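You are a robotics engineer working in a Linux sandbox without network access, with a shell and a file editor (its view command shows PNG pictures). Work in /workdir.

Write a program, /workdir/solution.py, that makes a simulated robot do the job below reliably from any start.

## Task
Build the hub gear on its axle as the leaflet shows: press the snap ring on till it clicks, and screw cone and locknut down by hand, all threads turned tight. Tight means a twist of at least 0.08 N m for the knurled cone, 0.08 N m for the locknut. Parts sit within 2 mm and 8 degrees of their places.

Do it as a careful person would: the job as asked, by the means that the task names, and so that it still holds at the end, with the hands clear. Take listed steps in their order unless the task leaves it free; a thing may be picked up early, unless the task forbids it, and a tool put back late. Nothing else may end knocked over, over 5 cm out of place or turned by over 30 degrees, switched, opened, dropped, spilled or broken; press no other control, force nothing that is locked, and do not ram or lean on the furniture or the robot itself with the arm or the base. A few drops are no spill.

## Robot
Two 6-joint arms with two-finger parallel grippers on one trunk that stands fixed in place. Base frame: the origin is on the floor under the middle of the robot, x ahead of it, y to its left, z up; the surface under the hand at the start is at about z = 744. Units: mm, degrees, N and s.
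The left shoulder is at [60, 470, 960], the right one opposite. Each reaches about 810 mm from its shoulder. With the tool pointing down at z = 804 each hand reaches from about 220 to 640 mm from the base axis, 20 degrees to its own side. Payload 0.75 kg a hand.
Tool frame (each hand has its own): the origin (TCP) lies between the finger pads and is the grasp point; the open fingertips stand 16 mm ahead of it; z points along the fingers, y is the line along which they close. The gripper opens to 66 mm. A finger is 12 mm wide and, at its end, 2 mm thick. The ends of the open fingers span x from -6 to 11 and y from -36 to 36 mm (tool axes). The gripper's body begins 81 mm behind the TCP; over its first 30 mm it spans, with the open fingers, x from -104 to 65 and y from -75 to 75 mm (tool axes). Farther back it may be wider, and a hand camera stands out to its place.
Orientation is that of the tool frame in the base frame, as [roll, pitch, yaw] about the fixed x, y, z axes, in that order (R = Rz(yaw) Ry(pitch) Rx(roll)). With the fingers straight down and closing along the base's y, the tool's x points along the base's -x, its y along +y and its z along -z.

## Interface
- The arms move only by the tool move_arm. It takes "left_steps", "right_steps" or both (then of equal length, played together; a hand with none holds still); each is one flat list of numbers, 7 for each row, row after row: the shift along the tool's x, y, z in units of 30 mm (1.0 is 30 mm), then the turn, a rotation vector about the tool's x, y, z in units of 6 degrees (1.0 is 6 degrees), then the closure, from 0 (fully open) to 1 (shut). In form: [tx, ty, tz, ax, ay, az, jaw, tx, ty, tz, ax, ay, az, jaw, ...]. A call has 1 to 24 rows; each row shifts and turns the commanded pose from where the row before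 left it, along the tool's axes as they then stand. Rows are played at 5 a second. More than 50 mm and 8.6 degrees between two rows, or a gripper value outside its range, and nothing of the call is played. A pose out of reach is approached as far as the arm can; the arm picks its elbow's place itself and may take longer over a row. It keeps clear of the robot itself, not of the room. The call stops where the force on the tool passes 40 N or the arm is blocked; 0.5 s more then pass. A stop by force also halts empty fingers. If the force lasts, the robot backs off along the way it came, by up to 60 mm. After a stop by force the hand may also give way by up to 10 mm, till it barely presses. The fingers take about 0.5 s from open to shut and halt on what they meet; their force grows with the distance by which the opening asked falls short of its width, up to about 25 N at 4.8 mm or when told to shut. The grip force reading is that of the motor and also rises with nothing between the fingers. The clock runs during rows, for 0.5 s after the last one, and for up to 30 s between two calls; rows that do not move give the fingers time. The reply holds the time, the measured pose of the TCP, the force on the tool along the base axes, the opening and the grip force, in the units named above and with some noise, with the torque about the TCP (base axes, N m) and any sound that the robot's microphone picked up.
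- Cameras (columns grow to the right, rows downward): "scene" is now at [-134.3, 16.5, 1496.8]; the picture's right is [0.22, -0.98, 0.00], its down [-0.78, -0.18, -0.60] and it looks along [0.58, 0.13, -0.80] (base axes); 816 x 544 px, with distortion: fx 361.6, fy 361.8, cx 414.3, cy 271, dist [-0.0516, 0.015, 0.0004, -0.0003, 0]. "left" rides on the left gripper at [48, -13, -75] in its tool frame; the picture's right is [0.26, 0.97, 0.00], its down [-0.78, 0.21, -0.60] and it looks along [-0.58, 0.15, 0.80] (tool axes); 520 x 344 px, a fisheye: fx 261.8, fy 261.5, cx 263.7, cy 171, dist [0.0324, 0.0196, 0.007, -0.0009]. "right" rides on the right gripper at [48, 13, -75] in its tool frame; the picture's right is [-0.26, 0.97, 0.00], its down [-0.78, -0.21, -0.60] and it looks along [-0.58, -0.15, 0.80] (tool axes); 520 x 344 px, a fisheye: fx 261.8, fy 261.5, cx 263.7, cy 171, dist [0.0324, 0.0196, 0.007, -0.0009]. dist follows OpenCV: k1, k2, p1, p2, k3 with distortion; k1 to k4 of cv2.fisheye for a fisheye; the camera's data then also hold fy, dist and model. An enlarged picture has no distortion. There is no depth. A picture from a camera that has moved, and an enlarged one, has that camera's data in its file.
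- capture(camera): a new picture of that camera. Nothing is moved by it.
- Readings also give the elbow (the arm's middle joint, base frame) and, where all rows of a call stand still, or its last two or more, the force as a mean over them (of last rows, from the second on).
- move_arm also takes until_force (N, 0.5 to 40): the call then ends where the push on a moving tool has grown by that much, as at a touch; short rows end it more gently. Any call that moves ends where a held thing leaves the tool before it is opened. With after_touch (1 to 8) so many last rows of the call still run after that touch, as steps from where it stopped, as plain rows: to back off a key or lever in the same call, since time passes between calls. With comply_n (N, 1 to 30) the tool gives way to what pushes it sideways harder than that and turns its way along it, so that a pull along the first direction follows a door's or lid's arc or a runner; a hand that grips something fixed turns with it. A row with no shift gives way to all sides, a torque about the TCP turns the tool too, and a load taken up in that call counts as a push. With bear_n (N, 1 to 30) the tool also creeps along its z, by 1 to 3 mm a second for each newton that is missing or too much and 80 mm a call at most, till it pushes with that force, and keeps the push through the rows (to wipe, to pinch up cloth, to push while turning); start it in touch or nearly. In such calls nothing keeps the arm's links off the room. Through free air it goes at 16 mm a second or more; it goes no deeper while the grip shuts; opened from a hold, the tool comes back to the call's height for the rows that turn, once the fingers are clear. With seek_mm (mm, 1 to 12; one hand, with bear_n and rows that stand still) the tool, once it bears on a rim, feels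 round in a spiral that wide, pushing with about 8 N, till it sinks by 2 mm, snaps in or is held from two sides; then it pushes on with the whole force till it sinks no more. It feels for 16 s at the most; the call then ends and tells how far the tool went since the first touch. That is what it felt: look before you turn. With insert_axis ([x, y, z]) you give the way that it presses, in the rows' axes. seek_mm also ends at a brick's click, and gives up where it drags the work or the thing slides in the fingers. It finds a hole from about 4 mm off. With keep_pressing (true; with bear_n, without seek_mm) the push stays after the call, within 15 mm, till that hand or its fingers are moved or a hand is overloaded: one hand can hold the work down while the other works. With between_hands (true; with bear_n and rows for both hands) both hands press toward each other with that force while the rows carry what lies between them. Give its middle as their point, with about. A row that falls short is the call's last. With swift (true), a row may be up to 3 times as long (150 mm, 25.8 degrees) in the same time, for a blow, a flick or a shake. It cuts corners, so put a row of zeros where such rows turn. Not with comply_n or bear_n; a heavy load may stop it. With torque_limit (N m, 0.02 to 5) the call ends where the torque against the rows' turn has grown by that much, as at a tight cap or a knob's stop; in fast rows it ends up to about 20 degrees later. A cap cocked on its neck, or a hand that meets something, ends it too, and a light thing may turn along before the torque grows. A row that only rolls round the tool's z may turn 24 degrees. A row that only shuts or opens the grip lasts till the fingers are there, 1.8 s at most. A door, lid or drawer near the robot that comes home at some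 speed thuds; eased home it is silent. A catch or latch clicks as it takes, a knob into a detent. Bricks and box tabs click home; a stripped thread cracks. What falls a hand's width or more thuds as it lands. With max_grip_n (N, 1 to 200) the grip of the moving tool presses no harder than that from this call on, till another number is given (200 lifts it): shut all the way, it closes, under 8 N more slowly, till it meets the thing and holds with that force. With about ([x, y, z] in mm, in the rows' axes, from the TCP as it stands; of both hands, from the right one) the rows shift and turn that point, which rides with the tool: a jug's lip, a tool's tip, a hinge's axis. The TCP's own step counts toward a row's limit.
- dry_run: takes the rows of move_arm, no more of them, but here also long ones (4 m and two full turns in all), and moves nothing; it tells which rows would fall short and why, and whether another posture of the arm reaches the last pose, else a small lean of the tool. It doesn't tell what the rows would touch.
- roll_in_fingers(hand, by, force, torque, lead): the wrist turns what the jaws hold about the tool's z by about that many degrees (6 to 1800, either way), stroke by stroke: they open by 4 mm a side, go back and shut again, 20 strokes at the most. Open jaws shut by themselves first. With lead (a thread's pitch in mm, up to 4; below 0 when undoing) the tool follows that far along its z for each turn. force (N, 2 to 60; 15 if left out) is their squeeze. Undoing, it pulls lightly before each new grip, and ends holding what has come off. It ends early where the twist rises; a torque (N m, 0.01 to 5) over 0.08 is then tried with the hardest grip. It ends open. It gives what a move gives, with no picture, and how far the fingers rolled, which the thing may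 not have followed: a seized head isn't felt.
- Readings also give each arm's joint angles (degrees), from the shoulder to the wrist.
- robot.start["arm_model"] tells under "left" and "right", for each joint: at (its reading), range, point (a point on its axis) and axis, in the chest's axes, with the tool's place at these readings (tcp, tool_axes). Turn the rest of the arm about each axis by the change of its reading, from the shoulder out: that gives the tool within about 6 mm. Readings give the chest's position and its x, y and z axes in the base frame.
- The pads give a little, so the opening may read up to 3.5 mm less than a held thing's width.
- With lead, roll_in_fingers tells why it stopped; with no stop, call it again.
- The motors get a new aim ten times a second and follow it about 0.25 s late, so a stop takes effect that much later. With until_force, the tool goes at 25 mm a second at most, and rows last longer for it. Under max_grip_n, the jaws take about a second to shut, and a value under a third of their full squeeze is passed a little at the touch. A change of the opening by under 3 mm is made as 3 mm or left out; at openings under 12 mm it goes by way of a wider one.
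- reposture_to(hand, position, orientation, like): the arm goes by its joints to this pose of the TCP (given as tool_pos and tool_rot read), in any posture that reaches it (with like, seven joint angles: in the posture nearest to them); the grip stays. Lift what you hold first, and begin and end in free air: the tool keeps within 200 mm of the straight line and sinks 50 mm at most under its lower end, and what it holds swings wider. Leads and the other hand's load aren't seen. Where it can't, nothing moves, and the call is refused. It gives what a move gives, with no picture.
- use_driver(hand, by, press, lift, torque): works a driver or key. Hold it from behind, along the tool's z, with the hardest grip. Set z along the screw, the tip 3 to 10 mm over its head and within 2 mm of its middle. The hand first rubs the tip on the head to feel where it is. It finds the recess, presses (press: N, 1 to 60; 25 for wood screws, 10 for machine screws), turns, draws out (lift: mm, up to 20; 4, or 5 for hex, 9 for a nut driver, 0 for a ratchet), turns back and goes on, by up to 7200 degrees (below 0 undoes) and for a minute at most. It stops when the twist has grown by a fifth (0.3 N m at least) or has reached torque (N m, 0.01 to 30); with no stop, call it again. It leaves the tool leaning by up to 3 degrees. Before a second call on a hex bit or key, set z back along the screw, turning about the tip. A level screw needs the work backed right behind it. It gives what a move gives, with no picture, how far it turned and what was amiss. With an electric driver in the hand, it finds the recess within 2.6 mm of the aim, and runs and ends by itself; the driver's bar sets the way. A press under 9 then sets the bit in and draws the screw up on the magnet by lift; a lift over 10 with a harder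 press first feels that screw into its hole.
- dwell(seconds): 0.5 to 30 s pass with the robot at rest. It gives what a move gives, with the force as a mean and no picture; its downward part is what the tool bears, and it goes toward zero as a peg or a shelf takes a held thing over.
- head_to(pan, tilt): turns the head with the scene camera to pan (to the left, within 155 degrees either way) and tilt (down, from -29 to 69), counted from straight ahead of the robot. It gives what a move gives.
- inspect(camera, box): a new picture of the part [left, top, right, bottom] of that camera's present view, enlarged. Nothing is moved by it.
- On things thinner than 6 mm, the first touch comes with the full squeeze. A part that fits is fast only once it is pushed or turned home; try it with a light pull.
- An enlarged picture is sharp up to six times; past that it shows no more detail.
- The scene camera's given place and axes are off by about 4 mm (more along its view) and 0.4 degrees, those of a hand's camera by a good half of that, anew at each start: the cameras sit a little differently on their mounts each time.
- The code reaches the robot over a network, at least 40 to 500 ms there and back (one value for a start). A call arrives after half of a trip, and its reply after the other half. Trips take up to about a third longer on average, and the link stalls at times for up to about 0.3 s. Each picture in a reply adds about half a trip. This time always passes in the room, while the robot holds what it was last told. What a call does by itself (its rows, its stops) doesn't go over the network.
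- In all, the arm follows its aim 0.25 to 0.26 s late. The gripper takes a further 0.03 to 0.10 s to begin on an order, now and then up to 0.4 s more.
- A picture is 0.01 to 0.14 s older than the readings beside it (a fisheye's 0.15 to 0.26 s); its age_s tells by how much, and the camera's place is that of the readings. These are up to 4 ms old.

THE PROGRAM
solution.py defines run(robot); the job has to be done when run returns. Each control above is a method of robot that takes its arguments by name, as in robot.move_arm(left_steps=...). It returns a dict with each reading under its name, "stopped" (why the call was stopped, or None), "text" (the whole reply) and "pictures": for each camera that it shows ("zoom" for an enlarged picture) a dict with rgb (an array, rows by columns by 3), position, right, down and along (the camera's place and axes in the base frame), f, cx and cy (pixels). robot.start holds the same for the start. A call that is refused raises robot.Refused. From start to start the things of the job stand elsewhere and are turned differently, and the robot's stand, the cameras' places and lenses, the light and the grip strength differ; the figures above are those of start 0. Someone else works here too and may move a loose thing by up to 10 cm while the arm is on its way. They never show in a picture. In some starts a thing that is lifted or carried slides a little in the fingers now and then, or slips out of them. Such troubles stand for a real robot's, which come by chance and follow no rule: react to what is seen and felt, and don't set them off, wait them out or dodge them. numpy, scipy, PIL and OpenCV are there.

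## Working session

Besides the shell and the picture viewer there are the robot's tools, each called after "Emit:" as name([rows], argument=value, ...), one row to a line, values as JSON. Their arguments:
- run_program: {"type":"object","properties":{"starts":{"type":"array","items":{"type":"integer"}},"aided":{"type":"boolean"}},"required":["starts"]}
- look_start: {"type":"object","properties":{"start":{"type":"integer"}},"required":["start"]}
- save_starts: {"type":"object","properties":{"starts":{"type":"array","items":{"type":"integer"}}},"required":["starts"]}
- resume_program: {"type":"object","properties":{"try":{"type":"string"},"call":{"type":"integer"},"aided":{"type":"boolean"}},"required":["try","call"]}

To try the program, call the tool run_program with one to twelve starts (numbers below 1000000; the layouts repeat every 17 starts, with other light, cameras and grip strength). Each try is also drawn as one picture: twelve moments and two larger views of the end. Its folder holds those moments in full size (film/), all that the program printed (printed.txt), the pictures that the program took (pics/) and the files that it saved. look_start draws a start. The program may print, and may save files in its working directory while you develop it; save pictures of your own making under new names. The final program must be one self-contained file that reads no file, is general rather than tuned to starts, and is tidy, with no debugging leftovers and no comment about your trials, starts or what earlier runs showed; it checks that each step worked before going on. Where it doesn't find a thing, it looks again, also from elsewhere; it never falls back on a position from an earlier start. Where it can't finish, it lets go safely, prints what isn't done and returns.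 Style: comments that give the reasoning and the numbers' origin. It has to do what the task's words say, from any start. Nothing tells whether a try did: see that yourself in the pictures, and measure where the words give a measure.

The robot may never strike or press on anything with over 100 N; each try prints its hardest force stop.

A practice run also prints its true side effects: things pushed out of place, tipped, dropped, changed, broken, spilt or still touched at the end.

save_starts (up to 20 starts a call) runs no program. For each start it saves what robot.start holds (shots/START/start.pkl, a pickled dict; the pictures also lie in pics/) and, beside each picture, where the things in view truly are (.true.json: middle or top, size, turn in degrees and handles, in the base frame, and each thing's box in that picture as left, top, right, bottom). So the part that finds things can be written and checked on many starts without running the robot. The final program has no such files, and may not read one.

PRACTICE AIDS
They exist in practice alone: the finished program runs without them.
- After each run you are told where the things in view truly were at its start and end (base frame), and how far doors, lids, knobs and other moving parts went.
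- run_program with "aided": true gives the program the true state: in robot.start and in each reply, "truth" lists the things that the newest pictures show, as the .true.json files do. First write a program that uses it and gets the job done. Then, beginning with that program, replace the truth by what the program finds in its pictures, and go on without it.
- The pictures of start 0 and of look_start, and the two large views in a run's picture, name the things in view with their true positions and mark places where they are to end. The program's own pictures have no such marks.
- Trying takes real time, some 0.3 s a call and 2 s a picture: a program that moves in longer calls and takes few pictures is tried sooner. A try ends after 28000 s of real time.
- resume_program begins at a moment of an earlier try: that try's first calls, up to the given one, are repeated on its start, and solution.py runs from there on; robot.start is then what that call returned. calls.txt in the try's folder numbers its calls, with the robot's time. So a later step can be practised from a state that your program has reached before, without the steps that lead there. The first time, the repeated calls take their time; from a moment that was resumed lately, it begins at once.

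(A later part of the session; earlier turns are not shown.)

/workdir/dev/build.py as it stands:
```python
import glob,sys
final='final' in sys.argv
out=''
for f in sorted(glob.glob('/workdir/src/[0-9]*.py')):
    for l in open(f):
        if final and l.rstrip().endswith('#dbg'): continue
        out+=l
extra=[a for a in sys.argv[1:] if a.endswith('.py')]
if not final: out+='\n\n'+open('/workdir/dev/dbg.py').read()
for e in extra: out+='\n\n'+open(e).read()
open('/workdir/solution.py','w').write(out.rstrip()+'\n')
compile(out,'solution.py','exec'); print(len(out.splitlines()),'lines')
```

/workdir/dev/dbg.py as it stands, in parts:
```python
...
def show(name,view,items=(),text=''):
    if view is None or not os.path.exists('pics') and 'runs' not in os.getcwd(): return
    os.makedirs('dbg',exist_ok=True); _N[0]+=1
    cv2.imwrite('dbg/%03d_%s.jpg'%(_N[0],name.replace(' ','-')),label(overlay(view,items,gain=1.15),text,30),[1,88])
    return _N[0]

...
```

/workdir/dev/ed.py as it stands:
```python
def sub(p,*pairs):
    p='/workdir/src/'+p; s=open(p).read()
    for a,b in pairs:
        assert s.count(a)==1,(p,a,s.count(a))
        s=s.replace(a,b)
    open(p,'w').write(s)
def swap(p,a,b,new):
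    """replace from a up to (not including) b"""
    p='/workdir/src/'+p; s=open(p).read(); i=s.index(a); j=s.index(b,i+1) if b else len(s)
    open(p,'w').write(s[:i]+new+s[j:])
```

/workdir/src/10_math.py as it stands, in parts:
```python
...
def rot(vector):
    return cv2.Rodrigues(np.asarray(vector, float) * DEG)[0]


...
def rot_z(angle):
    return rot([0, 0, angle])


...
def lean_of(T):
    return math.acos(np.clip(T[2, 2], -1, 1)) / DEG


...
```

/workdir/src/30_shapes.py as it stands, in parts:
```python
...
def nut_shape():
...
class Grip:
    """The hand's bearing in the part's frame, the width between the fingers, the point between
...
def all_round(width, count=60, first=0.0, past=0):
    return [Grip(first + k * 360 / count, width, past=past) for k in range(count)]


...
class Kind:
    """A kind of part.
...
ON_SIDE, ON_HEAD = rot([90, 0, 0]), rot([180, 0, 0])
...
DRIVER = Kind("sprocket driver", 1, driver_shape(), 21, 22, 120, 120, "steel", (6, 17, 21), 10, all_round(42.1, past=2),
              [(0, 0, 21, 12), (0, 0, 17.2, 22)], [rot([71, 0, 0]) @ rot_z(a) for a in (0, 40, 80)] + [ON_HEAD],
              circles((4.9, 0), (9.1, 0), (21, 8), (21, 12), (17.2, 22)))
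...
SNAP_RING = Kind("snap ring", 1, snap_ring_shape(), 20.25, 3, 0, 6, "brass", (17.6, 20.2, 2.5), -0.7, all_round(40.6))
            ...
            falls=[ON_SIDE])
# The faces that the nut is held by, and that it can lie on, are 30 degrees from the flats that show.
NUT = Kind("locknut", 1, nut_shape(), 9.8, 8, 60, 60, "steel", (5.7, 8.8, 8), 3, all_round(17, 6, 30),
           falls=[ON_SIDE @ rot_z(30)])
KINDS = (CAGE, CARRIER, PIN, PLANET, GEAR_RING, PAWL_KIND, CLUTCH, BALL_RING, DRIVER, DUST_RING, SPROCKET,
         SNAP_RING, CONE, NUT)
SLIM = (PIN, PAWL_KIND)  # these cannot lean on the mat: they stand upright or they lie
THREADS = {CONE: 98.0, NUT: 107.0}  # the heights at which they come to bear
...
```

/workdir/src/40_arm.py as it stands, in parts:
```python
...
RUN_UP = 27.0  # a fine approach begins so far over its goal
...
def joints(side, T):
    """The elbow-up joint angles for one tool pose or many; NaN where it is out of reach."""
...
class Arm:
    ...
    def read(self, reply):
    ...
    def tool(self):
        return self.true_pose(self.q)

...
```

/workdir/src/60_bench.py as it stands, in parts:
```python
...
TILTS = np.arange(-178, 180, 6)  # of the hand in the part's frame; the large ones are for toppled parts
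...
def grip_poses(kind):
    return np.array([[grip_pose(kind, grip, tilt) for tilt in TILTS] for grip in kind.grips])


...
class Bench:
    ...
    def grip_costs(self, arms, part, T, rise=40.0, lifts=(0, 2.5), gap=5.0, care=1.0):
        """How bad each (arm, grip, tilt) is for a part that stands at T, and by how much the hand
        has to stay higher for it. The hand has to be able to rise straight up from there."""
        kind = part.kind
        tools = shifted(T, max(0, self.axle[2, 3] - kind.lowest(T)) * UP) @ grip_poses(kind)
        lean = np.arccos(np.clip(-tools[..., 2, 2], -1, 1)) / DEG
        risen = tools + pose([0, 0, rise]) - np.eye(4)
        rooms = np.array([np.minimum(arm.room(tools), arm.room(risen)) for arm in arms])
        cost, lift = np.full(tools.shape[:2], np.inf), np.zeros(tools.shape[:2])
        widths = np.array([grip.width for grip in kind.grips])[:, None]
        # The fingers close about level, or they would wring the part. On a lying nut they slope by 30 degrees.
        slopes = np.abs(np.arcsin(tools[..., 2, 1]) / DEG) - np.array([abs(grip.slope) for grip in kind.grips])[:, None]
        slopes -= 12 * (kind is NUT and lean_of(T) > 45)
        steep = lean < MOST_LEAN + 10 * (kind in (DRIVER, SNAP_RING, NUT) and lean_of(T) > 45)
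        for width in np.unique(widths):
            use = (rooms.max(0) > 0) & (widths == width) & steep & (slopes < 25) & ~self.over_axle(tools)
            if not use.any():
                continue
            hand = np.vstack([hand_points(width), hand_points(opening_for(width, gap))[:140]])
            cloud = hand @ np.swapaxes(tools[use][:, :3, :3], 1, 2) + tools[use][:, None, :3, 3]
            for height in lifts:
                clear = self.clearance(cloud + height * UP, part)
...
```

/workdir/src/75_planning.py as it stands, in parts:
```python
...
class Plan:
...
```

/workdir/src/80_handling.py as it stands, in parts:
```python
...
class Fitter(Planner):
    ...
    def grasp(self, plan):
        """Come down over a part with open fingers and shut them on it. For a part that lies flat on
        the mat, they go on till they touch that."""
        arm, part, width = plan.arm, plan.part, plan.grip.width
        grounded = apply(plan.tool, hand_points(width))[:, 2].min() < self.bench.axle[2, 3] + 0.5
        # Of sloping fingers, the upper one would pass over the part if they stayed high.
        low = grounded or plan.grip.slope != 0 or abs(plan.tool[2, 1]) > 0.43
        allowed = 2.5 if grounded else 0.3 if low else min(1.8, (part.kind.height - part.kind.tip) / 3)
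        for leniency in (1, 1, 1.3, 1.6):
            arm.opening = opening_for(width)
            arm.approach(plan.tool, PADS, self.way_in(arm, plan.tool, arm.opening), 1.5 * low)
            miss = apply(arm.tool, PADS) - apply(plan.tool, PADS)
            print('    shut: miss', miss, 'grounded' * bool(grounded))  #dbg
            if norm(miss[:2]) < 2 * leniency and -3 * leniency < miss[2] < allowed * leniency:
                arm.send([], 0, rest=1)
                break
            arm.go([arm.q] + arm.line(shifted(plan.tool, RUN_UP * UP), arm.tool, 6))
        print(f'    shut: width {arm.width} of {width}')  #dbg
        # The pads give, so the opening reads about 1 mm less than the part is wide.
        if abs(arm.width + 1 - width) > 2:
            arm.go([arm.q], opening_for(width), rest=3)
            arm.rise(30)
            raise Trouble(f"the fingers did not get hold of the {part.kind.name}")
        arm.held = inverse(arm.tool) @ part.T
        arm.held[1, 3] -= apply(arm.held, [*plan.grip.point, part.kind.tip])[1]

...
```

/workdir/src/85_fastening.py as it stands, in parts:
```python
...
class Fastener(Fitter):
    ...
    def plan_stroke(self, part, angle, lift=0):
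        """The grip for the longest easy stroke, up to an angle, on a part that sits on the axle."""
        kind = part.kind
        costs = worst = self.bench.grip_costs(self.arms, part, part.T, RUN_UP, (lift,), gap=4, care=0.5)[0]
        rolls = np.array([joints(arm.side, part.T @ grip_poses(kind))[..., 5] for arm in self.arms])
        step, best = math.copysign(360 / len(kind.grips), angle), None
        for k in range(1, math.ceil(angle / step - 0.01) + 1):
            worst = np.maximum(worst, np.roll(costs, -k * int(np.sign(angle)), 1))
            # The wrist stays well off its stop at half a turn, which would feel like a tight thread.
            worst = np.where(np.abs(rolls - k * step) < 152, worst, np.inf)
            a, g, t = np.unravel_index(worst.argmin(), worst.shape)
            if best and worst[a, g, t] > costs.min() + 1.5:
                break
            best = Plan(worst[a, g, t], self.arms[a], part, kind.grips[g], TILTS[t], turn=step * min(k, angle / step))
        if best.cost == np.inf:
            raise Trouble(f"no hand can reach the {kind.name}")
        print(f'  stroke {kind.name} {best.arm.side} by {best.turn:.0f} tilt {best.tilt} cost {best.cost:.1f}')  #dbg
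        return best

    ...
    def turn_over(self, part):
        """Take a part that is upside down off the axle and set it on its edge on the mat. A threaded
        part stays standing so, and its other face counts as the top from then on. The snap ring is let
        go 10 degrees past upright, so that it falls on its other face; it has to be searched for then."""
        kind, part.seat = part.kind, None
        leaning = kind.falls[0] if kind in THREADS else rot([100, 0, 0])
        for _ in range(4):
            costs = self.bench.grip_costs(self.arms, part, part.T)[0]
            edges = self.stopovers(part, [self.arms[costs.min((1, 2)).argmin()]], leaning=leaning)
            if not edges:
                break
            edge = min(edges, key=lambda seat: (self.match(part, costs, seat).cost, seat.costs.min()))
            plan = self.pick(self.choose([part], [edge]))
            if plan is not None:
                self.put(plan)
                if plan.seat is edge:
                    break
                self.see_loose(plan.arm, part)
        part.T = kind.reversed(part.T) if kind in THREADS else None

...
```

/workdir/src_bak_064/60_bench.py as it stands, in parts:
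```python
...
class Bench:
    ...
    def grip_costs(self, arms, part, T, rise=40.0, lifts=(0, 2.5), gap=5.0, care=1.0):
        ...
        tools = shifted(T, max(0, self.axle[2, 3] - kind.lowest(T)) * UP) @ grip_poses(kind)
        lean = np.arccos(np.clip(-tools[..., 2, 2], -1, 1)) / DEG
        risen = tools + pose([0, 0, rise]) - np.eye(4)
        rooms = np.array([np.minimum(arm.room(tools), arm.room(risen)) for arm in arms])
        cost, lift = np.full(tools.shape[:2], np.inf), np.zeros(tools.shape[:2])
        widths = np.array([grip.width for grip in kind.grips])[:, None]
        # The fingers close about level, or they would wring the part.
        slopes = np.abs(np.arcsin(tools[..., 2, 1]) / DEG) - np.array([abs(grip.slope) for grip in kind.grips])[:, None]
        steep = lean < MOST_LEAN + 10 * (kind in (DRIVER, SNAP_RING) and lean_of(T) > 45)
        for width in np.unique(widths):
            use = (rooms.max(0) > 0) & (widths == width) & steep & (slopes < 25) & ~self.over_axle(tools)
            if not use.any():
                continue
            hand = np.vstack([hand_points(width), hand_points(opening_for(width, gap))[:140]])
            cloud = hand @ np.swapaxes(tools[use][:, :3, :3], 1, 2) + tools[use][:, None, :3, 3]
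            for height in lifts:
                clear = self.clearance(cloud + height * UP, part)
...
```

Emit:
run_program(starts=[0,1,4,5,6,8])

```text
start 0: the program ran to its end; ended at 447 s after 279 calls; force stops 0; side effects: none; picture: runs/066_start0/film.png
truly, at the start (base frame, mm): ball cage middle [253.0, 239.0, 747.0], turned -91.0 degrees; ball cage middle [238.0, 179.0, 747.0], turned -112.0 degrees; planet carrier middle [360.0, 188.0, 753.0], turned -90.0 degrees; planet pin middle [277.0, -48.0, 754.0], turned -105.0 degrees; planet gear middle [222.0, 102.0, 753.0], turned -90.0 degrees; planet pin middle [360.0, -78.0, 754.0], turned -37.0 degrees; planet gear middle [238.0, 68.0, 749.0], turned -84.0 degrees; planet pin middle [361.0, 133.0, 754.0], turned 157.0 degrees; planet gear middle [236.0, -52.0, 749.0], turned -104.0 degrees; gear ring middle [452.0, 230.0, 755.0], turned -98.0 degrees; pawl middle [327.0, 36.0, 750.0], turned 143.0 degrees; pawl middle [331.0, -78.0, 750.0], turned -73.0 degrees; bronze clutch middle [286.0, 95.0, 752.0], turned -105.0 degrees; ball ring middle [477.0, 79.0, 753.0], turned -89.0 degrees; sprocket driver middle [369.0, -22.0, 755.0], turned -86.0 degrees; dust ring middle [442.0, -95.0, 753.0], turned -90.0 degrees
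truly, at the end (base frame, mm): ball cage middle [253.0, 239.0, 747.0], turned -91.0 degrees; ball cage middle [238.0, 179.0, 747.0], turned -112.0 degrees; planet carrier middle [360.0, 188.0, 753.0], turned -90.0 degrees; planet pin middle [277.0, -48.0, 754.0], turned -105.0 degrees; planet gear middle [222.0, 102.0, 753.0], turned -90.0 degrees; planet pin middle [360.0, -78.0, 754.0], turned -37.0 degrees; planet gear middle [238.0, 68.0, 749.0], turned -84.0 degrees; planet pin middle [361.0, 133.0, 754.0], turned 157.0 degrees; planet gear middle [236.0, -52.0, 749.0], turned -104.0 degrees; gear ring middle [452.0, 230.0, 755.0], turned -98.0 degrees; pawl middle [327.0, 36.0, 750.0], turned 143.0 degrees; pawl middle [331.0, -78.0, 750.0], turned -73.0 degrees; bronze clutch middle [286.0, 95.0, 752.0], turned -105.0 degrees; ball ring middle [477.0, 79.0, 753.0], turned -89.0 degrees; sprocket driver middle [369.0, -22.0, 755.0], turned -86.0 degrees; dust ring middle [442.0, -95.0, 753.0], turned -90.0 degrees
RESULT knurled cone moves 1 1 4.5 (-300) 3.9 (-300) 2.8

start 1: the program ran to its end; ended at 402 s after 230 calls; force stops 0; side effects: none; picture: runs/066_start1/film.png
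truly, at the start (base frame, mm): ball cage middle [335.0, 138.0, 753.0], turned -87.0 degrees; ball cage middle [335.0, 75.0, 753.0], turned -90.0 degrees; planet carrier middle [410.0, 88.0, 753.0], turned -90.0 degrees; planet gear middle [304.0, 32.0, 749.0], turned -57.0 degrees; planet pin middle [309.0, -132.0, 754.0], turned -1.0 degrees; planet gear middle [322.0, -64.0, 749.0], turned -83.0 degrees; planet pin middle [359.0, -75.0, 754.0], turned 149.0 degrees; planet gear middle [286.0, -57.0, 749.0], turned -100.0 degrees; gear ring middle [533.0, 96.0, 755.0], turned -89.0 degrees; pawl middle [286.0, -166.0, 750.0], turned -98.0 degrees; pawl middle [430.0, -207.0, 750.0], turned -100.0 degrees; bronze clutch middle [374.0, 15.0, 750.0], turned -105.0 degrees; ball ring middle [526.0, 16.0, 753.0], turned 100.0 degrees; sprocket driver middle [426.0, -158.0, 755.0], turned -89.0 degrees; dust ring middle [492.0, -195.0, 753.0], turned -90.0 degrees; three-lug sprocket middle [538.0, -100.0, 755.0], turned -90.0 degrees
truly, at the end (base frame, mm): ball cage middle [335.0, 138.0, 753.0], turned -87.0 degrees; ball cage middle [335.0, 75.0, 753.0], turned -90.0 degrees; planet carrier middle [410.0, 88.0, 753.0], turned -90.0 degrees; planet pin middle [479.0, 157.0, 754.0], turned 43.0 degrees; planet gear middle [304.0, 32.0, 749.0], turned -57.0 degrees; planet pin middle [309.0, -132.0, 754.0], turned -1.0 degrees; planet gear middle [322.0, -64.0, 749.0], turned -83.0 degrees; planet pin middle [359.0, -75.0, 754.0], turned 149.0 degrees; planet gear middle [286.0, -57.0, 749.0], turned -100.0 degrees; gear ring middle [533.0, 96.0, 755.0], turned -89.0 degrees; pawl middle [286.0, -166.0, 750.0], turned -98.0 degrees; pawl middle [430.0, -207.0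, 750.0], turned -100.0 degrees; bronze clutch middle [374.0, 15.0, 750.0], turned -105.0 degrees; ball ring middle [526.0, 16.0, 753.0], turned 100.0 degrees; sprocket driver middle [426.0, -158.0, 755.0], turned -89.0 degrees; dust ring middle [492.0, -195.0, 753.0], turned -90.0 degrees
T: the fingers did not get hold of the locknut

start 4: the program ran to its end; ended at 219 s after 110 calls; force stops 0; side effects: none; picture: runs/066_start4/film.png
truly, at the start (base frame, mm): ball cage middle [285.0, 138.0, 753.0], turned -90.0 degrees; ball cage middle [285.0, 75.0, 753.0], turned -90.0 degrees; planet carrier middle [360.0, 88.0, 753.0], turned -90.0 degrees; planet pin middle [274.0, -106.0, 754.0], turned -51.0 degrees; planet gear middle [235.0, 68.0, 749.0], turned -74.0 degrees; planet gear middle [233.0, 24.0, 749.0], turned -72.0 degrees; planet gear middle [242.0, -82.0, 749.0], turned -93.0 degrees; gear ring middle [448.0, 133.0, 755.0], turned -90.0 degrees; pawl middle [206.0, -183.0, 750.0], turned 19.0 degrees; pawl middle [350.0, -168.0, 750.0], turned 55.0 degrees; bronze clutch middle [325.0, 30.0, 750.0], turned -76.0 degrees; ball ring middle [451.0, -10.0, 753.0], turned -103.0 degrees; sprocket driver middle [402.0, -124.0, 755.0], turned -73.0 degrees; dust ring middle [442.0, -195.0, 753.0], turned -90.0 degrees; three-lug sprocket middle [488.0, -100.0, 755.0], turned -90.0 degrees; snap ring middle [285.0, -190.0, 755.0], turned -90.0 degrees
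truly, at the end (base frame, mm): ball cage middle [285.0, 138.0, 753.0], turned -90.0 degrees; ball cage middle [285.0, 75.0, 753.0], turned -90.0 degrees; planet carrier middle [360.0, 88.0, 753.0], turned -90.0 degrees; planet pin middle [274.0, -106.0, 754.0], turned -51.0 degrees; planet gear middle [235.0, 68.0, 749.0], turned -74.0 degrees; planet pin middle [500.0, 117.0, 754.0], turned 113.0 degrees; planet gear middle [233.0, 24.0, 749.0], turned -72.0 degrees; planet gear middle [242.0, -82.0, 749.0], turned -93.0 degrees; gear ring middle [448.0, 133.0, 755.0], turned -90.0 degrees; pawl middle [206.0, -183.0, 750.0], turned 19.0 degrees; pawl middle [350.0, -168.0, 750.0], turned 55.0 degrees; bronze clutch middle [325.0, 30.0, 750.0], turned -76.0 degrees; ball ring middle [451.0, -10.0, 753.0], turned -103.0 degrees; sprocket driver middle [402.0, -124.0, 755.0], turned -73.0 degrees; dust ring middle [442.0, -195.0, 753.0], turned -90.0 degrees; three-lug sprocket middle [488.0, -100.0, 755.0], turned -90.0 degrees
T: no hand can take the locknut to its place

start 5: the program ran to its end; ended at 450 s after 270 calls; force stops 0; side effects: none; picture: runs/066_start5/film.png
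truly, at the start (base frame, mm): ball cage middle [385.0, 88.0, 753.0], turned -90.0 degrees; ball cage middle [341.0, 28.0, 747.0], turned -87.0 degrees; planet carrier middle [460.0, 37.0, 753.0], turned -96.0 degrees; planet gear middle [323.0, -36.0, 751.0], turned -94.0 degrees; planet pin middle [424.0, -147.0, 754.0], turned -28.0 degrees; planet gear middle [345.0, -183.0, 749.0], turned -96.0 degrees; planet gear middle [322.0, -148.0, 753.0], turned -90.0 degrees; gear ring middle [541.0, 84.0, 755.0], turned -99.0 degrees; pawl middle [477.0, -233.0, 750.0], turned 79.0 degrees; pawl middle [536.0, -148.0, 750.0], turned -147.0 degrees; bronze clutch middle [377.0, -20.0, 752.0], turned -86.0 degrees; ball ring middle [587.0, -9.0, 753.0], turned 23.0 degrees; sprocket driver middle [477.0, -159.0, 755.0], turned -102.0 degrees; dust ring middle [542.0, -245.0, 753.0], turned -90.0 degrees; three-lug sprocket middle [588.0, -150.0, 755.0], turned -90.0 degrees; snap ring middle [385.0, -240.0, 755.0], turned -90.0 degrees
truly, at the end (base frame, mm): ball cage middle [385.0, 88.0, 753.0], turned -90.0 degrees; ball cage middle [341.0, 28.0, 747.0], turned -87.0 degrees; planet carrier middle [460.0, 37.0, 753.0], turned -96.0 degrees; planet pin middle [624.0, 67.0, 754.0], turned -34.0 degrees; planet gear middle [323.0, -36.0, 751.0], turned -94.0 degrees; planet pin middle [424.0, -147.0, 754.0], turned -28.0 degrees; planet gear middle [345.0, -183.0, 749.0], turned -96.0 degrees; planet pin middle [450.0, 90.0, 754.0], turned -145.0 degrees; planet gear middle [322.0, -148.0, 753.0], turned -90.0 degrees; gear ring middle [541.0, 84.0, 755.0], turned -99.0 degrees; pawl middle [477.0, -233.0, 750.0], turned 79.0 degrees; pawl middle [536.0, -148.0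, 750.0], turned -147.0 degrees; bronze clutch middle [377.0, -20.0, 752.0], turned -86.0 degrees; ball ring middle [587.0, -9.0, 753.0], turned 23.0 degrees; sprocket driver middle [477.0, -159.0, 755.0], turned -102.0 degrees; dust ring middle [542.0, -245.0, 753.0], turned -90.0 degrees
T: the fingers did not get hold of the locknut

start 6: the program ran to its end; ended at 549 s after 333 calls; force stops 0; side effects: none; picture: runs/066_start6/film.png
truly, at the start (base frame, mm): ball cage middle [335.0, 238.0, 753.0], turned -90.0 degrees; ball cage middle [335.0, 175.0, 753.0], turned -90.0 degrees; planet carrier middle [410.0, 188.0, 753.0], turned -90.0 degrees; planet pin middle [383.0, 237.0, 754.0], turned -141.0 degrees; planet gear middle [292.0, 143.0, 749.0], turned -97.0 degrees; planet pin middle [346.0, 110.0, 754.0], turned -50.0 degrees; planet gear middle [346.0, 80.0, 749.0], turned -100.0 degrees; planet pin middle [353.0, 140.0, 754.0], turned 60.0 degrees; planet gear middle [287.0, -60.0, 749.0], turned -90.0 degrees; gear ring middle [503.0, 240.0, 755.0], turned -95.0 degrees; pawl middle [390.0, 127.0, 750.0], turned 110.0 degrees; pawl middle [553.0, -64.0, 750.0], turned -74.0 degrees; bronze clutch middle [430.0, -6.0, 750.0], turned -86.0 degrees; ball ring middle [516.0, 133.0, 753.0], turned 62.0 degrees; sprocket driver middle [402.0, -78.0, 755.0], turned -86.0 degrees; dust ring middle [492.0, -95.0, 753.0], turned -90.0 degrees
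truly, at the end (base frame, mm): ball cage middle [335.0, 238.0, 753.0], turned -90.0 degrees; ball cage middle [335.0, 175.0, 753.0], turned -90.0 degrees; planet carrier middle [410.0, 188.0, 753.0], turned -90.0 degrees; planet gear middle [292.0, 143.0, 749.0], turned -97.0 degrees; planet pin middle [346.0, 110.0, 754.0], turned -50.0 degrees; planet gear middle [346.0, 80.0, 749.0], turned -100.0 degrees; planet gear middle [287.0, -60.0, 749.0], turned -90.0 degrees; gear ring middle [524.0, 218.0, 755.0], turned -91.0 degrees; pawl middle [390.0, 127.0, 750.0], turned 110.0 degrees; pawl middle [553.0, -64.0, 750.0], turned -74.0 degrees; bronze clutch middle [430.0, -6.0, 750.0], turned -86.0 degrees; ball ring middle [516.0, 133.0, 753.0], turned 62.0 degrees; sprocket driver middle [402.0, -78.0, 755.0], turned -86.0 degrees; dust ring middle [492.0, -95.0, 753.0], turned -90.0 degrees; three-lug sprocket middle [538.0, 0.0, 755.0], turned -90.0 degrees; snap ring middle [335.0, -90.0, 755.0], turned -90.0 degrees
RESULT knurled cone moves 2 2 4.2 (-300) 3.3 (-300) 2.7

start 8: the program ran to its end; ended at 382 s after 199 calls; force stops 0; side effects: none; picture: runs/066_start8/film.png
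truly, at the start (base frame, mm): ball cage middle [335.0, 38.0, 753.0], turned -90.0 degrees; ball cage middle [286.0, -44.0, 751.0], turned -86.0 degrees; planet carrier middle [410.0, -12.0, 753.0], turned -90.0 degrees; planet pin middle [344.0, -11.0, 754.0], turned -8.0 degrees; planet gear middle [294.0, -113.0, 749.0], turned -64.0 degrees; planet pin middle [413.0, -60.0, 754.0], turned 21.0 degrees; planet gear middle [367.0, -114.0, 749.0], turned -75.0 degrees; planet gear middle [399.0, -209.0, 749.0], turned -73.0 degrees; gear ring middle [489.0, 18.0, 755.0], turned -164.0 degrees; pawl middle [477.0, -96.0, 750.0], turned 160.0 degrees; pawl middle [485.0, -180.0, 750.0], turned -99.0 degrees; bronze clutch middle [332.0, -69.0, 752.0], turned -79.0 degrees; ball ring middle [536.0, -80.0, 753.0], turned -91.0 degrees; sprocket driver middle [418.0, -275.0, 755.0], turned -72.0 degrees; dust ring middle [492.0, -295.0, 753.0], turned -90.0 degrees; three-lug sprocket middle [538.0, -200.0, 755.0], turned -90.0 degrees
truly, at the end (base frame, mm): ball cage middle [335.0, 38.0, 753.0], turned -90.0 degrees; ball cage middle [286.0, -44.0, 751.0], turned -86.0 degrees; planet carrier middle [410.0, -12.0, 753.0], turned -90.0 degrees; planet pin middle [344.0, -11.0, 754.0], turned -8.0 degrees; planet gear middle [294.0, -113.0, 749.0], turned -64.0 degrees; planet pin middle [413.0, -60.0, 754.0], turned 21.0 degrees; planet gear middle [367.0, -114.0, 749.0], turned -75.0 degrees; planet gear middle [399.0, -209.0, 749.0], turned -73.0 degrees; gear ring middle [489.0, 18.0, 755.0], turned -164.0 degrees; pawl middle [477.0, -96.0, 750.0], turned 160.0 degrees; pawl middle [485.0, -180.0, 750.0], turned -99.0 degrees; bronze clutch middle [332.0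, -69.0, 752.0], turned -79.0 degrees; ball ring middle [536.0, -80.0, 753.0], turned -91.0 degrees; sprocket driver middle [418.0, -275.0, 755.0], turned -72.0 degrees; dust ring middle [492.0, -295.0, 753.0], turned -90.0 degrees; three-lug sprocket middle [538.0, -200.0, 755.0], turned -90.0 degrees
T: the fingers did not get hold of the locknut
```

```bash
cd /workdir; for s in 1 4 5 8; do echo == $s; grep -v "approach\|found\|sink\|lost\|^left\|^right" runs/066_start$s/log.txt | cut -c1-150| tail -34; done
```

```text
== 1
    attempt 0: above -0.7 lift 0.0 mouth 0
    loose locknut score 0.80 lean 0 [ 0.04  0.19 -0.63] [ 385.24 -205.11  744.49]
  choose locknut direct 13.7 pick 1.0 seat 5.9 lean 0
    loose locknut score 0.74 lean 2 [-0.1  -1.01 -0.02] [ 385.15 -206.12  744.47]
    loose locknut score 0.86 lean 0 [0.16 0.37 0.09] [ 385.31 -205.75  744.56]
    loose locknut score 0.73 lean 1 [-0.02 -0.28 -0.13] [ 385.29 -206.04  744.43]
    loose locknut score 0.89 lean 0 [ 0.02 -0.01  0.18] [ 385.3  -206.04  744.6 ]
  choose locknut direct 13.7 pick 1.1 seat 5.9 lean 0
    loose locknut score 0.78 lean 1 [-0.16 -0.03 -0.  ] [ 385.15 -206.07  744.6 ]
  pick locknut right cost 13.8 b 150 tilt -40 turn 240 lift 2.0 slope 0
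    redo [-2.2 -0.3 -1. ] [-2.1  0.5 -0.8] [-2.   0.6 -1.4]
    shut: miss [ 0.03 -0.25  0.66] grounded
    shut: width 15.9 of 17
    held locknut score 0.82 w 15.9 [-0.08  0.32 -0.07  0.72 -0.26 -0.  ]
    held locknut score 0.70 w 15.9 [-0.06 -0.06  0.13 -0.09 -0.04  0.49]
    attempt 0: above -2.4 lift 0.0 mouth 0
  choose locknut direct inf pick 6.1 seat 1.0 lean 90
    loose locknut score 0.65 lean 90 [ 0.34 -0.51 -1.74] [ 262.24 -208.95  753.18]
  pick locknut right cost 12.2 b 150 tilt -88 turn 300 lift 0.0 slope 0
    shut: miss [ 0.29 -0.12 -0.99] 
    shut: width 15.9 of 17
    held locknut score 0.76 w 15.9 [ 0.24  0.33 -0.04 -0.14  0.12  0.14]
    held locknut score 0.77 w 15.9 [ 0.06  0.03 -0.12 -0.01 -0.02  0.  ]
    attempt 0: above -2.7 lift 0.0 mouth 0
  choose locknut direct 14.8 pick 6.3 seat 1.0 lean 90
    loose locknut score 0.60 lean 90 [-2.38  1.81 -1.06] [ 259.1  -136.01  753.88]
  pick locknut left cost 14.6 b 330 tilt 50 turn 300 lift 2.0 slope 0
    shut: miss [ 0.75 -0.56  2.23] 
    shut: miss [ 1.38 -0.14  2.18] 
    shut: miss [ 2.04 -0.07  2.18] 
    redo [-1.3 -0.8 -0.9] [-2.1  0.  -1.9] [-1.7  0.8 -1.4]
    shut: miss [ 0.42 -0.53  2.08] 
    shut: width 26.9 of 17
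Trouble: the fingers did not get hold of the locknut
== 4
   missing []
  choose locknut direct inf pick 1.1 seat 5.9 lean 0
Trouble: no hand can take the locknut to its place
== 5
  pick locknut right cost 13.6 b 330 tilt 50 turn 0 lift 2.0 slope 0
    shut: miss [0.26 0.9  2.04] grounded
    shut: width 16.0 of 17
    held locknut score 0.66 w 16.0 [-0.04  0.29  0.6   0.01 -0.01 -0.11]
    held locknut score 0.62 w 16.0 [ 0.09  0.08 -0.08 -0.24 -0.04 -0.07]
    attempt 0: above 0.4 lift 0.0 mouth 0
  choose locknut direct 12.8 pick 1.0 seat 5.9 lean 0
    loose locknut score 0.74 lean 0 [ 0.45  0.05 -0.36] [ 448.38 -256.56  745.43]
  pick locknut right cost 12.9 b 330 tilt 50 turn 240 lift 2.0 slope 0
    shut: miss [-0.25  0.75  1.08] grounded
    shut: width 16.0 of 17
    held locknut score 0.67 w 16.0 [-0.13  0.29  0.03 -0.1  -0.03  0.04]
    held locknut score 0.69 w 16.0 [ 0.13  0.01 -0.21  0.18  0.24  0.1 ]
    attempt 0: above -1.3 lift 0.0 mouth 0
  choose locknut direct inf pick 6.3 seat 2.0 lean 90
    loose locknut score 0.64 lean 90 [ 0.16  0.19 -1.83] [ 318.17 -254.44  753.76]
  pick locknut right cost 12.1 b 150 tilt -88 turn 300 lift 0.0 slope 0
    redo [-0.5  0.3 -0.1] [0.2 0.5 0.2] [ 1.1 -0.8  0.4]
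    shut: miss [-0.45 -0.21 -0.81] 
    shut: width 16.0 of 17
    held locknut score 0.78 w 16.0 [ 0.28  0.23  0.13 -0.24 -0.01 -0.07]
    held locknut score 0.74 w 16.0 [ 0.1   0.02 -0.05 -0.13  0.03 -0.06]
    attempt 0: above -2.1 lift 0.0 mouth 0
  choose locknut direct 12.5 pick 6.2 seat 2.0 lean 90
    loose locknut score 0.77 lean 91 [ 0.33 -0.53 -2.1 ] [ 324.49 -260.03  753.5 ]
  pick locknut right cost 12.7 b 150 tilt -46 turn 120 lift 0.0 slope 0
    shut: miss [2.39 0.92 4.25] grounded
    shut: miss [2.99 0.44 3.06] grounded
    redo [-1.4  0.5 -1.3] [-2.1  0.3 -1.1] [-1.7 -0.1  0.8]
    redo [-0.3  0.9  0.2] [-1.9  0.1 -0.4] [-2.5 -0.1 -0.8]
    shut: miss [ 3.33 -0.07  3.16] grounded
    shut: miss [3.15 1.71 3.18] grounded
    shut: width 27.0 of 17
Trouble: the fingers did not get hold of the locknut
== 8
   missing []
  choose locknut direct 13.4 pick 1.2 seat 5.9 lean 0
    loose locknut score 0.85 lean 0 [ 1.7  -0.77 -0.78] [ 322.86 -238.04  745.11]
  pick locknut right cost 13.4 b 270 tilt 50 turn 300 lift 2.0 slope 0
    shut: miss [-0.95  0.62  1.78] grounded
    shut: width 15.9 of 17
    held locknut score 0.73 w 15.9 [-0.24  0.15 -0.46 -0.15 -0.01 -0.14]
    held locknut score 0.69 w 15.9 [-0.04  0.    0.12 -0.27  0.13 -0.13]
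    attempt 0: above -1.8 lift 0.0 mouth 0
  choose locknut direct inf pick 6.3 seat 1.2 lean 90
    loose locknut score 0.66 lean 90 [ 1.82 -0.98 -1.38] [ 263.19 -274.    754.31]
  pick locknut right cost 12.0 b 210 tilt -88 turn 240 lift 0.0 slope 0
    shut: miss [ 0.77  0.1  -0.75] 
    shut: width 15.9 of 17
    held locknut score 0.74 w 15.9 [ 0.5   0.13 -0.33 -0.25  0.03  0.2 ]
    held locknut score 0.73 w 15.9 [ 0.26  0.01 -0.07 -0.05  0.09 -0.02]
    attempt 0: above -1.8 lift 0.0 mouth 0
  choose locknut direct 13.2 pick 6.2 seat 1.2 lean 90
    loose locknut score 0.79 lean 91 [ 1.26  0.08 -1.09] [ 361.42 -183.68  754.6 ]
    loose locknut score 0.63 lean 90 [ 0.55 -0.19  0.18] [ 361.97 -183.87  754.78]
  pick locknut right cost 13.9 b 330 tilt 50 turn 180 lift 2.0 slope 0
    shut: miss [0.79 0.52 2.78] 
    shut: miss [0.75 0.29 2.7 ] 
    redo [-1.7  1.6 -1.2] [-1.5  0.4 -0.6] [-1.5  0.2 -0.2]
    shut: miss [0.52 0.46 2.5 ] 
    redo [-0.8  0.3  0.4] [-1.6  0.1 -0.7] [-1.7  0.6 -1.2]
    redo [-2.1  1.  -0.7] [-2.9  0.6 -1.3] [-3.1  0.2 -1. ]
    shut: miss [0.85 0.06 2.44] 
    shut: width 27.0 of 17
Trouble: the fingers did not get hold of the locknut
```

```bash
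cd /workdir; python3 - <<'E'
exec(open('/workdir/dev/ed.py').read())
sub('30_shapes.py',
('''# The faces that the nut is held by, and that it can lie on, are 30 degrees from the flats that show.
NUT = Kind("locknut", 1, nut_shape(), 9.8, 8, 60, 60, "steel", (5.7, 8.8, 8), 3, all_round(17, 6, 30),
           falls=[ON_SIDE @ rot_z(30)])
''','''# The faces that the nut is held by, and that it can lie on, are 30 degrees from the flats that show.
# When it lies on one, it can only be taken across its corners.
NUT = Kind("locknut", 1, nut_shape(), 9.8, 8, 60, 60, "steel", (5.7, 8.8, 8), 3,
           [Grip(a, 17) if a % 60 else Grip(a, 18.6, makeshift=True) for a in range(0, 360, 30)],
           falls=[ON_SIDE @ rot_z(30)])
'''))
sub('60_bench.py',
(''' On a lying nut they slope by 30 degrees.''',''),
('''        slopes -= 12 * (kind is NUT and lean_of(T) > 45)
''',''),
('(DRIVER, SNAP_RING, NUT)','(DRIVER, SNAP_RING)'))
sub('80_handling.py',(''' or abs(plan.tool[2, 1]) > 0.43''',''))
sub('85_fastening.py',
('''        leaning = kind.falls[0] if kind in THREADS else rot([100, 0, 0])
''','''        leaning = ON_SIDE if kind in THREADS else rot([100, 0, 0])
'''),
('''        kind = part.kind
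        costs = worst = self.bench.grip_costs(self.arms, part, part.T, RUN_UP, (lift,), gap=4, care=0.5)[0]
        rolls = np.array([joints(arm.side, part.T @ grip_poses(kind))[..., 5] for arm in self.arms])
        step, best = math.copysign(360 / len(kind.grips), angle), None
''','''        kind = part.kind
        firm = [g for g, grip in enumerate(kind.grips) if not grip.makeshift]
        costs = worst = self.bench.grip_costs(self.arms, part, part.T, RUN_UP, (lift,), gap=4, care=0.5)[0][:, firm]
        rolls = np.array([joints(arm.side, part.T @ grip_poses(kind)[firm])[..., 5] for arm in self.arms])
        step, best = math.copysign(360 / len(firm), angle), None
'''),
('''            best = Plan(worst[a, g, t], self.arms[a], part, kind.grips[g], TILTS[t], turn=step * min(k, angle / step))
''','''            swing = step * min(k, angle / step)
            best = Plan(worst[a, g, t], self.arms[a], part, kind.grips[firm[g]], TILTS[t], turn=swing)
'''))
E
grep -n "all_round" src/* | cut -c1-150
python3 dev/build.py dev/x67.py
```

```text
src/30_shapes.py:162:def all_round(width, count=60, first=0.0, past=0):
src/30_shapes.py:201:CAGE = Kind("ball cage", 2, cage_shape(), 15.4, 6, 36, 36, "brass", (10, 15, 5), 1.5, all_round(30.7))
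src/30_shapes.py:202:CARRIER = Kind("planet carrier", 1, carrier_shape(), 29, 10, 120, 120, "black", (11, 28, 10), 3, all_round(58),
src/30_shapes.py:204:PIN = Kind("planet pin", 3, pin_shape(), 3, 20, 0, 6, "steel", (0, 2.6, 20), 12.5, all_round(6), falls=[ON_SIDE])
src/30_shapes.py:205:PLANET = Kind("planet gear", 3, planet_shape(), 9.1, 10, 360 / 21, 6, "steel", (4, 8, 10), 3.3, all_round(17),
src/30_shapes.py:207:GEAR_RING = Kind("gear ring", 1, gear_ring_shape(), 29, 22, 180, 180, "blue", (12, 28, 19), 8, all_round(58),
src/30_shapes.py:221:CLUTCH = Kind("bronze clutch", 1, clutch_shape(), 11, 12, 90, 90, "bronze", (5.5, 10.5, 10), 4.7, all_round(22),
src/30_shapes.py:223:BALL_RING = Kind("ball ring", 1, ball_ring_shape(), 29, 18, 0, 6, "steel", (11, 28, 16), 7, all_round(58),
src/30_shapes.py:227:DRIVER = Kind("sprocket driver", 1, driver_shape(), 21, 22, 120, 120, "steel", (6, 17, 21), 10, all_round(42.1, past=2),
src/30_shapes.py:230:DUST_RING = Kind("dust ring", 1, dust_ring_shape(), 27, 3, 0, 6, "black", (18, 26.5, 3), -0.7, all_round(54))
src/30_shapes.py:233:                all_round(57, 26, 90 + 90 / 13))
src/30_shapes.py:234:SNAP_RING = Kind("snap ring", 1, snap_ring_shape(), 20.25, 3, 0, 6, "brass", (17.6, 20.2, 2.5), -0.7, all_round(40.6))
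src/30_shapes.py:235:CONE = Kind("knurled cone", 1, cone_shape(), 12.2, 9, 0, 6, "blue", (5.5, 11.8, 9), 3.6, all_round(24.3),
2678 lines
```

Emit:
run_program(starts=[1,4,5,8])

```text
start 1: the program ran to its end; ended at 327 s after 194 calls; force stops 0; side effects: none; picture: runs/067_start1/film.png
truly, at the start (base frame, mm): ball cage middle [335.0, 138.0, 753.0], turned -87.0 degrees; ball cage middle [335.0, 75.0, 753.0], turned -90.0 degrees; planet carrier middle [410.0, 88.0, 753.0], turned -90.0 degrees; planet gear middle [304.0, 32.0, 749.0], turned -57.0 degrees; planet pin middle [309.0, -132.0, 754.0], turned -1.0 degrees; planet gear middle [322.0, -64.0, 749.0], turned -83.0 degrees; planet pin middle [359.0, -75.0, 754.0], turned 149.0 degrees; planet gear middle [286.0, -57.0, 749.0], turned -100.0 degrees; gear ring middle [533.0, 96.0, 755.0], turned -89.0 degrees; pawl middle [286.0, -166.0, 750.0], turned -98.0 degrees; pawl middle [430.0, -207.0, 750.0], turned -100.0 degrees; bronze clutch middle [374.0, 15.0, 750.0], turned -105.0 degrees; ball ring middle [526.0, 16.0, 753.0], turned 100.0 degrees; sprocket driver middle [426.0, -158.0, 755.0], turned -89.0 degrees; dust ring middle [492.0, -195.0, 753.0], turned -90.0 degrees; three-lug sprocket middle [538.0, -100.0, 755.0], turned -90.0 degrees
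truly, at the end (base frame, mm): ball cage middle [335.0, 138.0, 753.0], turned -87.0 degrees; ball cage middle [335.0, 75.0, 753.0], turned -90.0 degrees; planet carrier middle [410.0, 88.0, 753.0], turned -90.0 degrees; planet pin middle [479.0, 157.0, 754.0], turned 43.0 degrees; planet gear middle [304.0, 32.0, 749.0], turned -57.0 degrees; planet pin middle [309.0, -132.0, 754.0], turned -1.0 degrees; planet gear middle [322.0, -64.0, 749.0], turned -83.0 degrees; planet pin middle [359.0, -75.0, 754.0], turned 149.0 degrees; planet gear middle [286.0, -57.0, 749.0], turned -100.0 degrees; gear ring middle [533.0, 96.0, 755.0], turned -89.0 degrees; pawl middle [286.0, -166.0, 750.0], turned -98.0 degrees; pawl middle [430.0, -207.0, 750.0], turned -100.0 degrees; bronze clutch middle [374.0, 15.0, 750.0], turned -105.0 degrees; ball ring middle [526.0, 16.0, 753.0], turned 100.0 degrees; sprocket driver middle [426.0, -158.0, 755.0], turned -89.0 degrees; dust ring middle [492.0, -195.0, 753.0], turned -90.0 degrees
T: no hand can take the locknut to its place

start 4: the program ran to its end; ended at 260 s after 137 calls; force stops 0; side effects: none; picture: runs/067_start4/film.png
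truly, at the start (base frame, mm): ball cage middle [285.0, 138.0, 753.0], turned -90.0 degrees; ball cage middle [285.0, 75.0, 753.0], turned -90.0 degrees; planet carrier middle [360.0, 88.0, 753.0], turned -90.0 degrees; planet pin middle [274.0, -106.0, 754.0], turned -51.0 degrees; planet gear middle [235.0, 68.0, 749.0], turned -74.0 degrees; planet gear middle [233.0, 24.0, 749.0], turned -72.0 degrees; planet gear middle [242.0, -82.0, 749.0], turned -93.0 degrees; gear ring middle [448.0, 133.0, 755.0], turned -90.0 degrees; pawl middle [206.0, -183.0, 750.0], turned 19.0 degrees; pawl middle [350.0, -168.0, 750.0], turned 55.0 degrees; bronze clutch middle [325.0, 30.0, 750.0], turned -76.0 degrees; ball ring middle [451.0, -10.0, 753.0], turned -103.0 degrees; sprocket driver middle [402.0, -124.0, 755.0], turned -73.0 degrees; dust ring middle [442.0, -195.0, 753.0], turned -90.0 degrees; three-lug sprocket middle [488.0, -100.0, 755.0], turned -90.0 degrees; snap ring middle [285.0, -190.0, 755.0], turned -90.0 degrees
truly, at the end (base frame, mm): ball cage middle [285.0, 138.0, 753.0], turned -90.0 degrees; ball cage middle [285.0, 75.0, 753.0], turned -90.0 degrees; planet carrier middle [360.0, 88.0, 753.0], turned -90.0 degrees; planet pin middle [274.0, -106.0, 754.0], turned -51.0 degrees; planet gear middle [235.0, 68.0, 749.0], turned -74.0 degrees; planet pin middle [500.0, 117.0, 754.0], turned 113.0 degrees; planet gear middle [233.0, 24.0, 749.0], turned -72.0 degrees; planet pin middle [508.0, 25.0, 754.0], turned 148.0 degrees; planet gear middle [242.0, -82.0, 749.0], turned -93.0 degrees; gear ring middle [448.0, 133.0, 755.0], turned -90.0 degrees; pawl middle [206.0, -183.0, 750.0], turned 19.0 degrees; pawl middle [350.0, -168.0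, 750.0], turned 55.0 degrees; bronze clutch middle [325.0, 30.0, 750.0], turned -76.0 degrees; ball ring middle [451.0, -10.0, 753.0], turned -103.0 degrees; sprocket driver middle [402.0, -124.0, 755.0], turned -73.0 degrees; dust ring middle [442.0, -195.0, 753.0], turned -90.0 degrees
T: no hand can take the locknut to its place

start 5: the program ran to its end; ended at 239 s after 126 calls; force stops 0; side effects: none; picture: runs/067_start5/film.png
truly, at the start (base frame, mm): ball cage middle [385.0, 88.0, 753.0], turned -90.0 degrees; ball cage middle [341.0, 28.0, 747.0], turned -87.0 degrees; planet carrier middle [460.0, 37.0, 753.0], turned -96.0 degrees; planet gear middle [323.0, -36.0, 751.0], turned -94.0 degrees; planet pin middle [424.0, -147.0, 754.0], turned -28.0 degrees; planet gear middle [345.0, -183.0, 749.0], turned -96.0 degrees; planet gear middle [322.0, -148.0, 753.0], turned -90.0 degrees; gear ring middle [541.0, 84.0, 755.0], turned -99.0 degrees; pawl middle [477.0, -233.0, 750.0], turned 79.0 degrees; pawl middle [536.0, -148.0, 750.0], turned -147.0 degrees; bronze clutch middle [377.0, -20.0, 752.0], turned -86.0 degrees; ball ring middle [587.0, -9.0, 753.0], turned 23.0 degrees; sprocket driver middle [477.0, -159.0, 755.0], turned -102.0 degrees; dust ring middle [542.0, -245.0, 753.0], turned -90.0 degrees; three-lug sprocket middle [588.0, -150.0, 755.0], turned -90.0 degrees; snap ring middle [385.0, -240.0, 755.0], turned -90.0 degrees
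truly, at the end (base frame, mm): ball cage middle [385.0, 88.0, 753.0], turned -90.0 degrees; ball cage middle [341.0, 28.0, 747.0], turned -87.0 degrees; planet carrier middle [460.0, 37.0, 753.0], turned -96.0 degrees; planet pin middle [624.0, 67.0, 754.0], turned -34.0 degrees; planet gear middle [323.0, -36.0, 751.0], turned -94.0 degrees; planet pin middle [424.0, -147.0, 754.0], turned -28.0 degrees; planet gear middle [345.0, -183.0, 749.0], turned -96.0 degrees; planet pin middle [450.0, 90.0, 754.0], turned -145.0 degrees; planet gear middle [322.0, -148.0, 753.0], turned -90.0 degrees; gear ring middle [541.0, 84.0, 755.0], turned -99.0 degrees; pawl middle [477.0, -233.0, 750.0], turned 79.0 degrees; pawl middle [536.0, -148.0, 750.0], turned -147.0 degrees; bronze clutch middle [377.0, -20.0, 752.0], turned -86.0 degrees; ball ring middle [587.0, -9.0, 753.0], turned 23.0 degrees; sprocket driver middle [477.0, -159.0, 755.0], turned -102.0 degrees; dust ring middle [542.0, -245.0, 753.0], turned -90.0 degrees
T: no hand can take the locknut to its place

start 8: the program ran to its end; ended at 261 s after 126 calls; force stops 0; side effects: none; picture: runs/067_start8/film.png
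truly, at the start (base frame, mm): ball cage middle [335.0, 38.0, 753.0], turned -90.0 degrees; ball cage middle [286.0, -44.0, 751.0], turned -86.0 degrees; planet carrier middle [410.0, -12.0, 753.0], turned -90.0 degrees; planet pin middle [344.0, -11.0, 754.0], turned -8.0 degrees; planet gear middle [294.0, -113.0, 749.0], turned -64.0 degrees; planet pin middle [413.0, -60.0, 754.0], turned 21.0 degrees; planet gear middle [367.0, -114.0, 749.0], turned -75.0 degrees; planet gear middle [399.0, -209.0, 749.0], turned -73.0 degrees; gear ring middle [489.0, 18.0, 755.0], turned -164.0 degrees; pawl middle [477.0, -96.0, 750.0], turned 160.0 degrees; pawl middle [485.0, -180.0, 750.0], turned -99.0 degrees; bronze clutch middle [332.0, -69.0, 752.0], turned -79.0 degrees; ball ring middle [536.0, -80.0, 753.0], turned -91.0 degrees; sprocket driver middle [418.0, -275.0, 755.0], turned -72.0 degrees; dust ring middle [492.0, -295.0, 753.0], turned -90.0 degrees; three-lug sprocket middle [538.0, -200.0, 755.0], turned -90.0 degrees
truly, at the end (base frame, mm): ball cage middle [335.0, 38.0, 753.0], turned -90.0 degrees; ball cage middle [286.0, -44.0, 751.0], turned -86.0 degrees; planet carrier middle [410.0, -12.0, 753.0], turned -90.0 degrees; planet pin middle [344.0, -11.0, 754.0], turned -8.0 degrees; planet gear middle [294.0, -113.0, 749.0], turned -64.0 degrees; planet pin middle [413.0, -60.0, 754.0], turned 21.0 degrees; planet gear middle [367.0, -114.0, 749.0], turned -75.0 degrees; planet gear middle [399.0, -209.0, 749.0], turned -73.0 degrees; gear ring middle [489.0, 18.0, 755.0], turned -164.0 degrees; pawl middle [477.0, -96.0, 750.0], turned 160.0 degrees; pawl middle [485.0, -180.0, 750.0], turned -99.0 degrees; bronze clutch middle [332.0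, -69.0, 752.0], turned -79.0 degrees; ball ring middle [536.0, -80.0, 753.0], turned -91.0 degrees; sprocket driver middle [418.0, -275.0, 755.0], turned -72.0 degrees; dust ring middle [492.0, -295.0, 753.0], turned -90.0 degrees; three-lug sprocket middle [538.0, -200.0, 755.0], turned -90.0 degrees
T: no hand can take the locknut to its place
```

```bash
cd /workdir; for s in 1 4 5 8; do echo == $s; grep -v "approach\|found\|sink\|lost\|^left\|^right\|shut: miss\|redo" runs/067_start$s/log.txt | cut -c1-150| tail -14; done
```

```text
== 1
    held locknut score 0.81 w 16.1 [ 0.09  0.03 -0.06 -0.12 -0.   -0.3 ]
    attempt 0: above -0.5 lift 0.0 mouth 0
    loose locknut score 0.78 lean 0 [-0.24  0.05 -0.32] [ 385.92 -205.27  745.23]
  choose locknut direct 7.2 pick 1.0 seat 0.8 lean 0
    loose locknut score 0.73 lean 1 [-0.   -0.04 -0.53] [ 385.91 -205.31  744.7 ]
    loose locknut score 0.86 lean 1 [0.34 0.19 0.46] [ 386.25 -205.11  745.17]
    loose locknut score 0.78 lean 0 [-0.44 -0.06 -0.14] [ 385.81 -205.18  745.03]
  pick locknut right cost 7.3 b 90 tilt -40 turn 0 lift 0.0 slope 0
    shut: width 15.9 of 17
    held locknut score 0.82 w 15.9 [ 0.37  0.24  0.17  0.88 -0.25 -0.31]
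    held locknut score 0.77 w 15.9 [-0.06 -0.03 -0.07 -0.07 -0.37  0.57]
    attempt 0: above -1.6 lift 0.0 mouth 0
  choose locknut direct inf pick 0.9 seat 1.0 lean 90
Trouble: no hand can take the locknut to its place
== 4
   missing []
  choose locknut direct 8.2 pick 1.1 seat 0.7 lean 0
    loose locknut score 0.86 lean 0 [-0.13  0.47 -0.89] [ 263.73 -139.48  745.38]
  pick locknut right cost 8.1 b 90 tilt 44 turn 180 lift 1.0 slope 0
    shut: width 16.1 of 17
    held locknut score 0.69 w 16.1 [-1.17  0.16  0.41 -0.44 -0.31 -0.27]
    held locknut score 0.70 w 16.1 [-0.2  -0.02  0.13  0.06 -0.05  0.31]
    attempt 0: above -0.7 lift 0.0 mouth 0
  choose locknut direct inf pick 0.8 seat 1.0 lean 90
Trouble: no hand can take the locknut to its place
== 5
   missing []
  choose locknut direct 6.9 pick 1.1 seat 0.7 lean 0
    loose locknut score 0.79 lean 3 [ 1.36 -1.65 -0.99] [ 375.67 -141.54  744.8 ]
  pick locknut right cost 7.5 b 150 tilt -40 turn 300 lift 0.0 slope 0
    shut: width 16.0 of 17
    held locknut score 0.85 w 16.0 [ 0.39  0.19 -0.54  0.14 -2.66  0.02]
    held locknut score 0.71 w 16.0 [ 0.02 -0.02 -0.08  0.53 -0.42 -0.1 ]
    attempt 0: above -0.5 lift 0.0 mouth 0
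  choose locknut direct inf pick 0.8 seat 1.0 lean 90
Trouble: no hand can take the locknut to its place
== 8
   missing []
  choose locknut direct 8.1 pick 1.2 seat 0.9 lean 0
    loose locknut score 0.85 lean 0 [ 1.68 -1.22 -0.77] [ 323.03 -238.45  744.63]
  pick locknut right cost 7.6 b 270 tilt 50 turn 0 lift 0.0 slope 0
    shut: width 15.9 of 17
    held locknut score 0.71 w 15.9 [-0.14  0.18 -0.64  0.13  0.1   0.08]
    held locknut score 0.67 w 15.9 [ 0.05  0.06 -0.12 -0.26  0.14 -0.14]
    attempt 0: above -0.1 lift 0.0 mouth 0
  choose locknut direct inf pick 0.9 seat 1.2 lean 90
Trouble: no hand can take the locknut to its place
```

```bash
cd /workdir; python3 - <<'E'
exec(open('/workdir/dev/ed.py').read())
sub('85_fastening.py',
('''        leaning = ON_SIDE if kind in THREADS else rot([100, 0, 0])
''','''        leaning = kind.falls[0] if kind in THREADS else rot([100, 0, 0])
'''))
E
python3 dev/build.py dev/x67.py
```

```text
2678 lines
```

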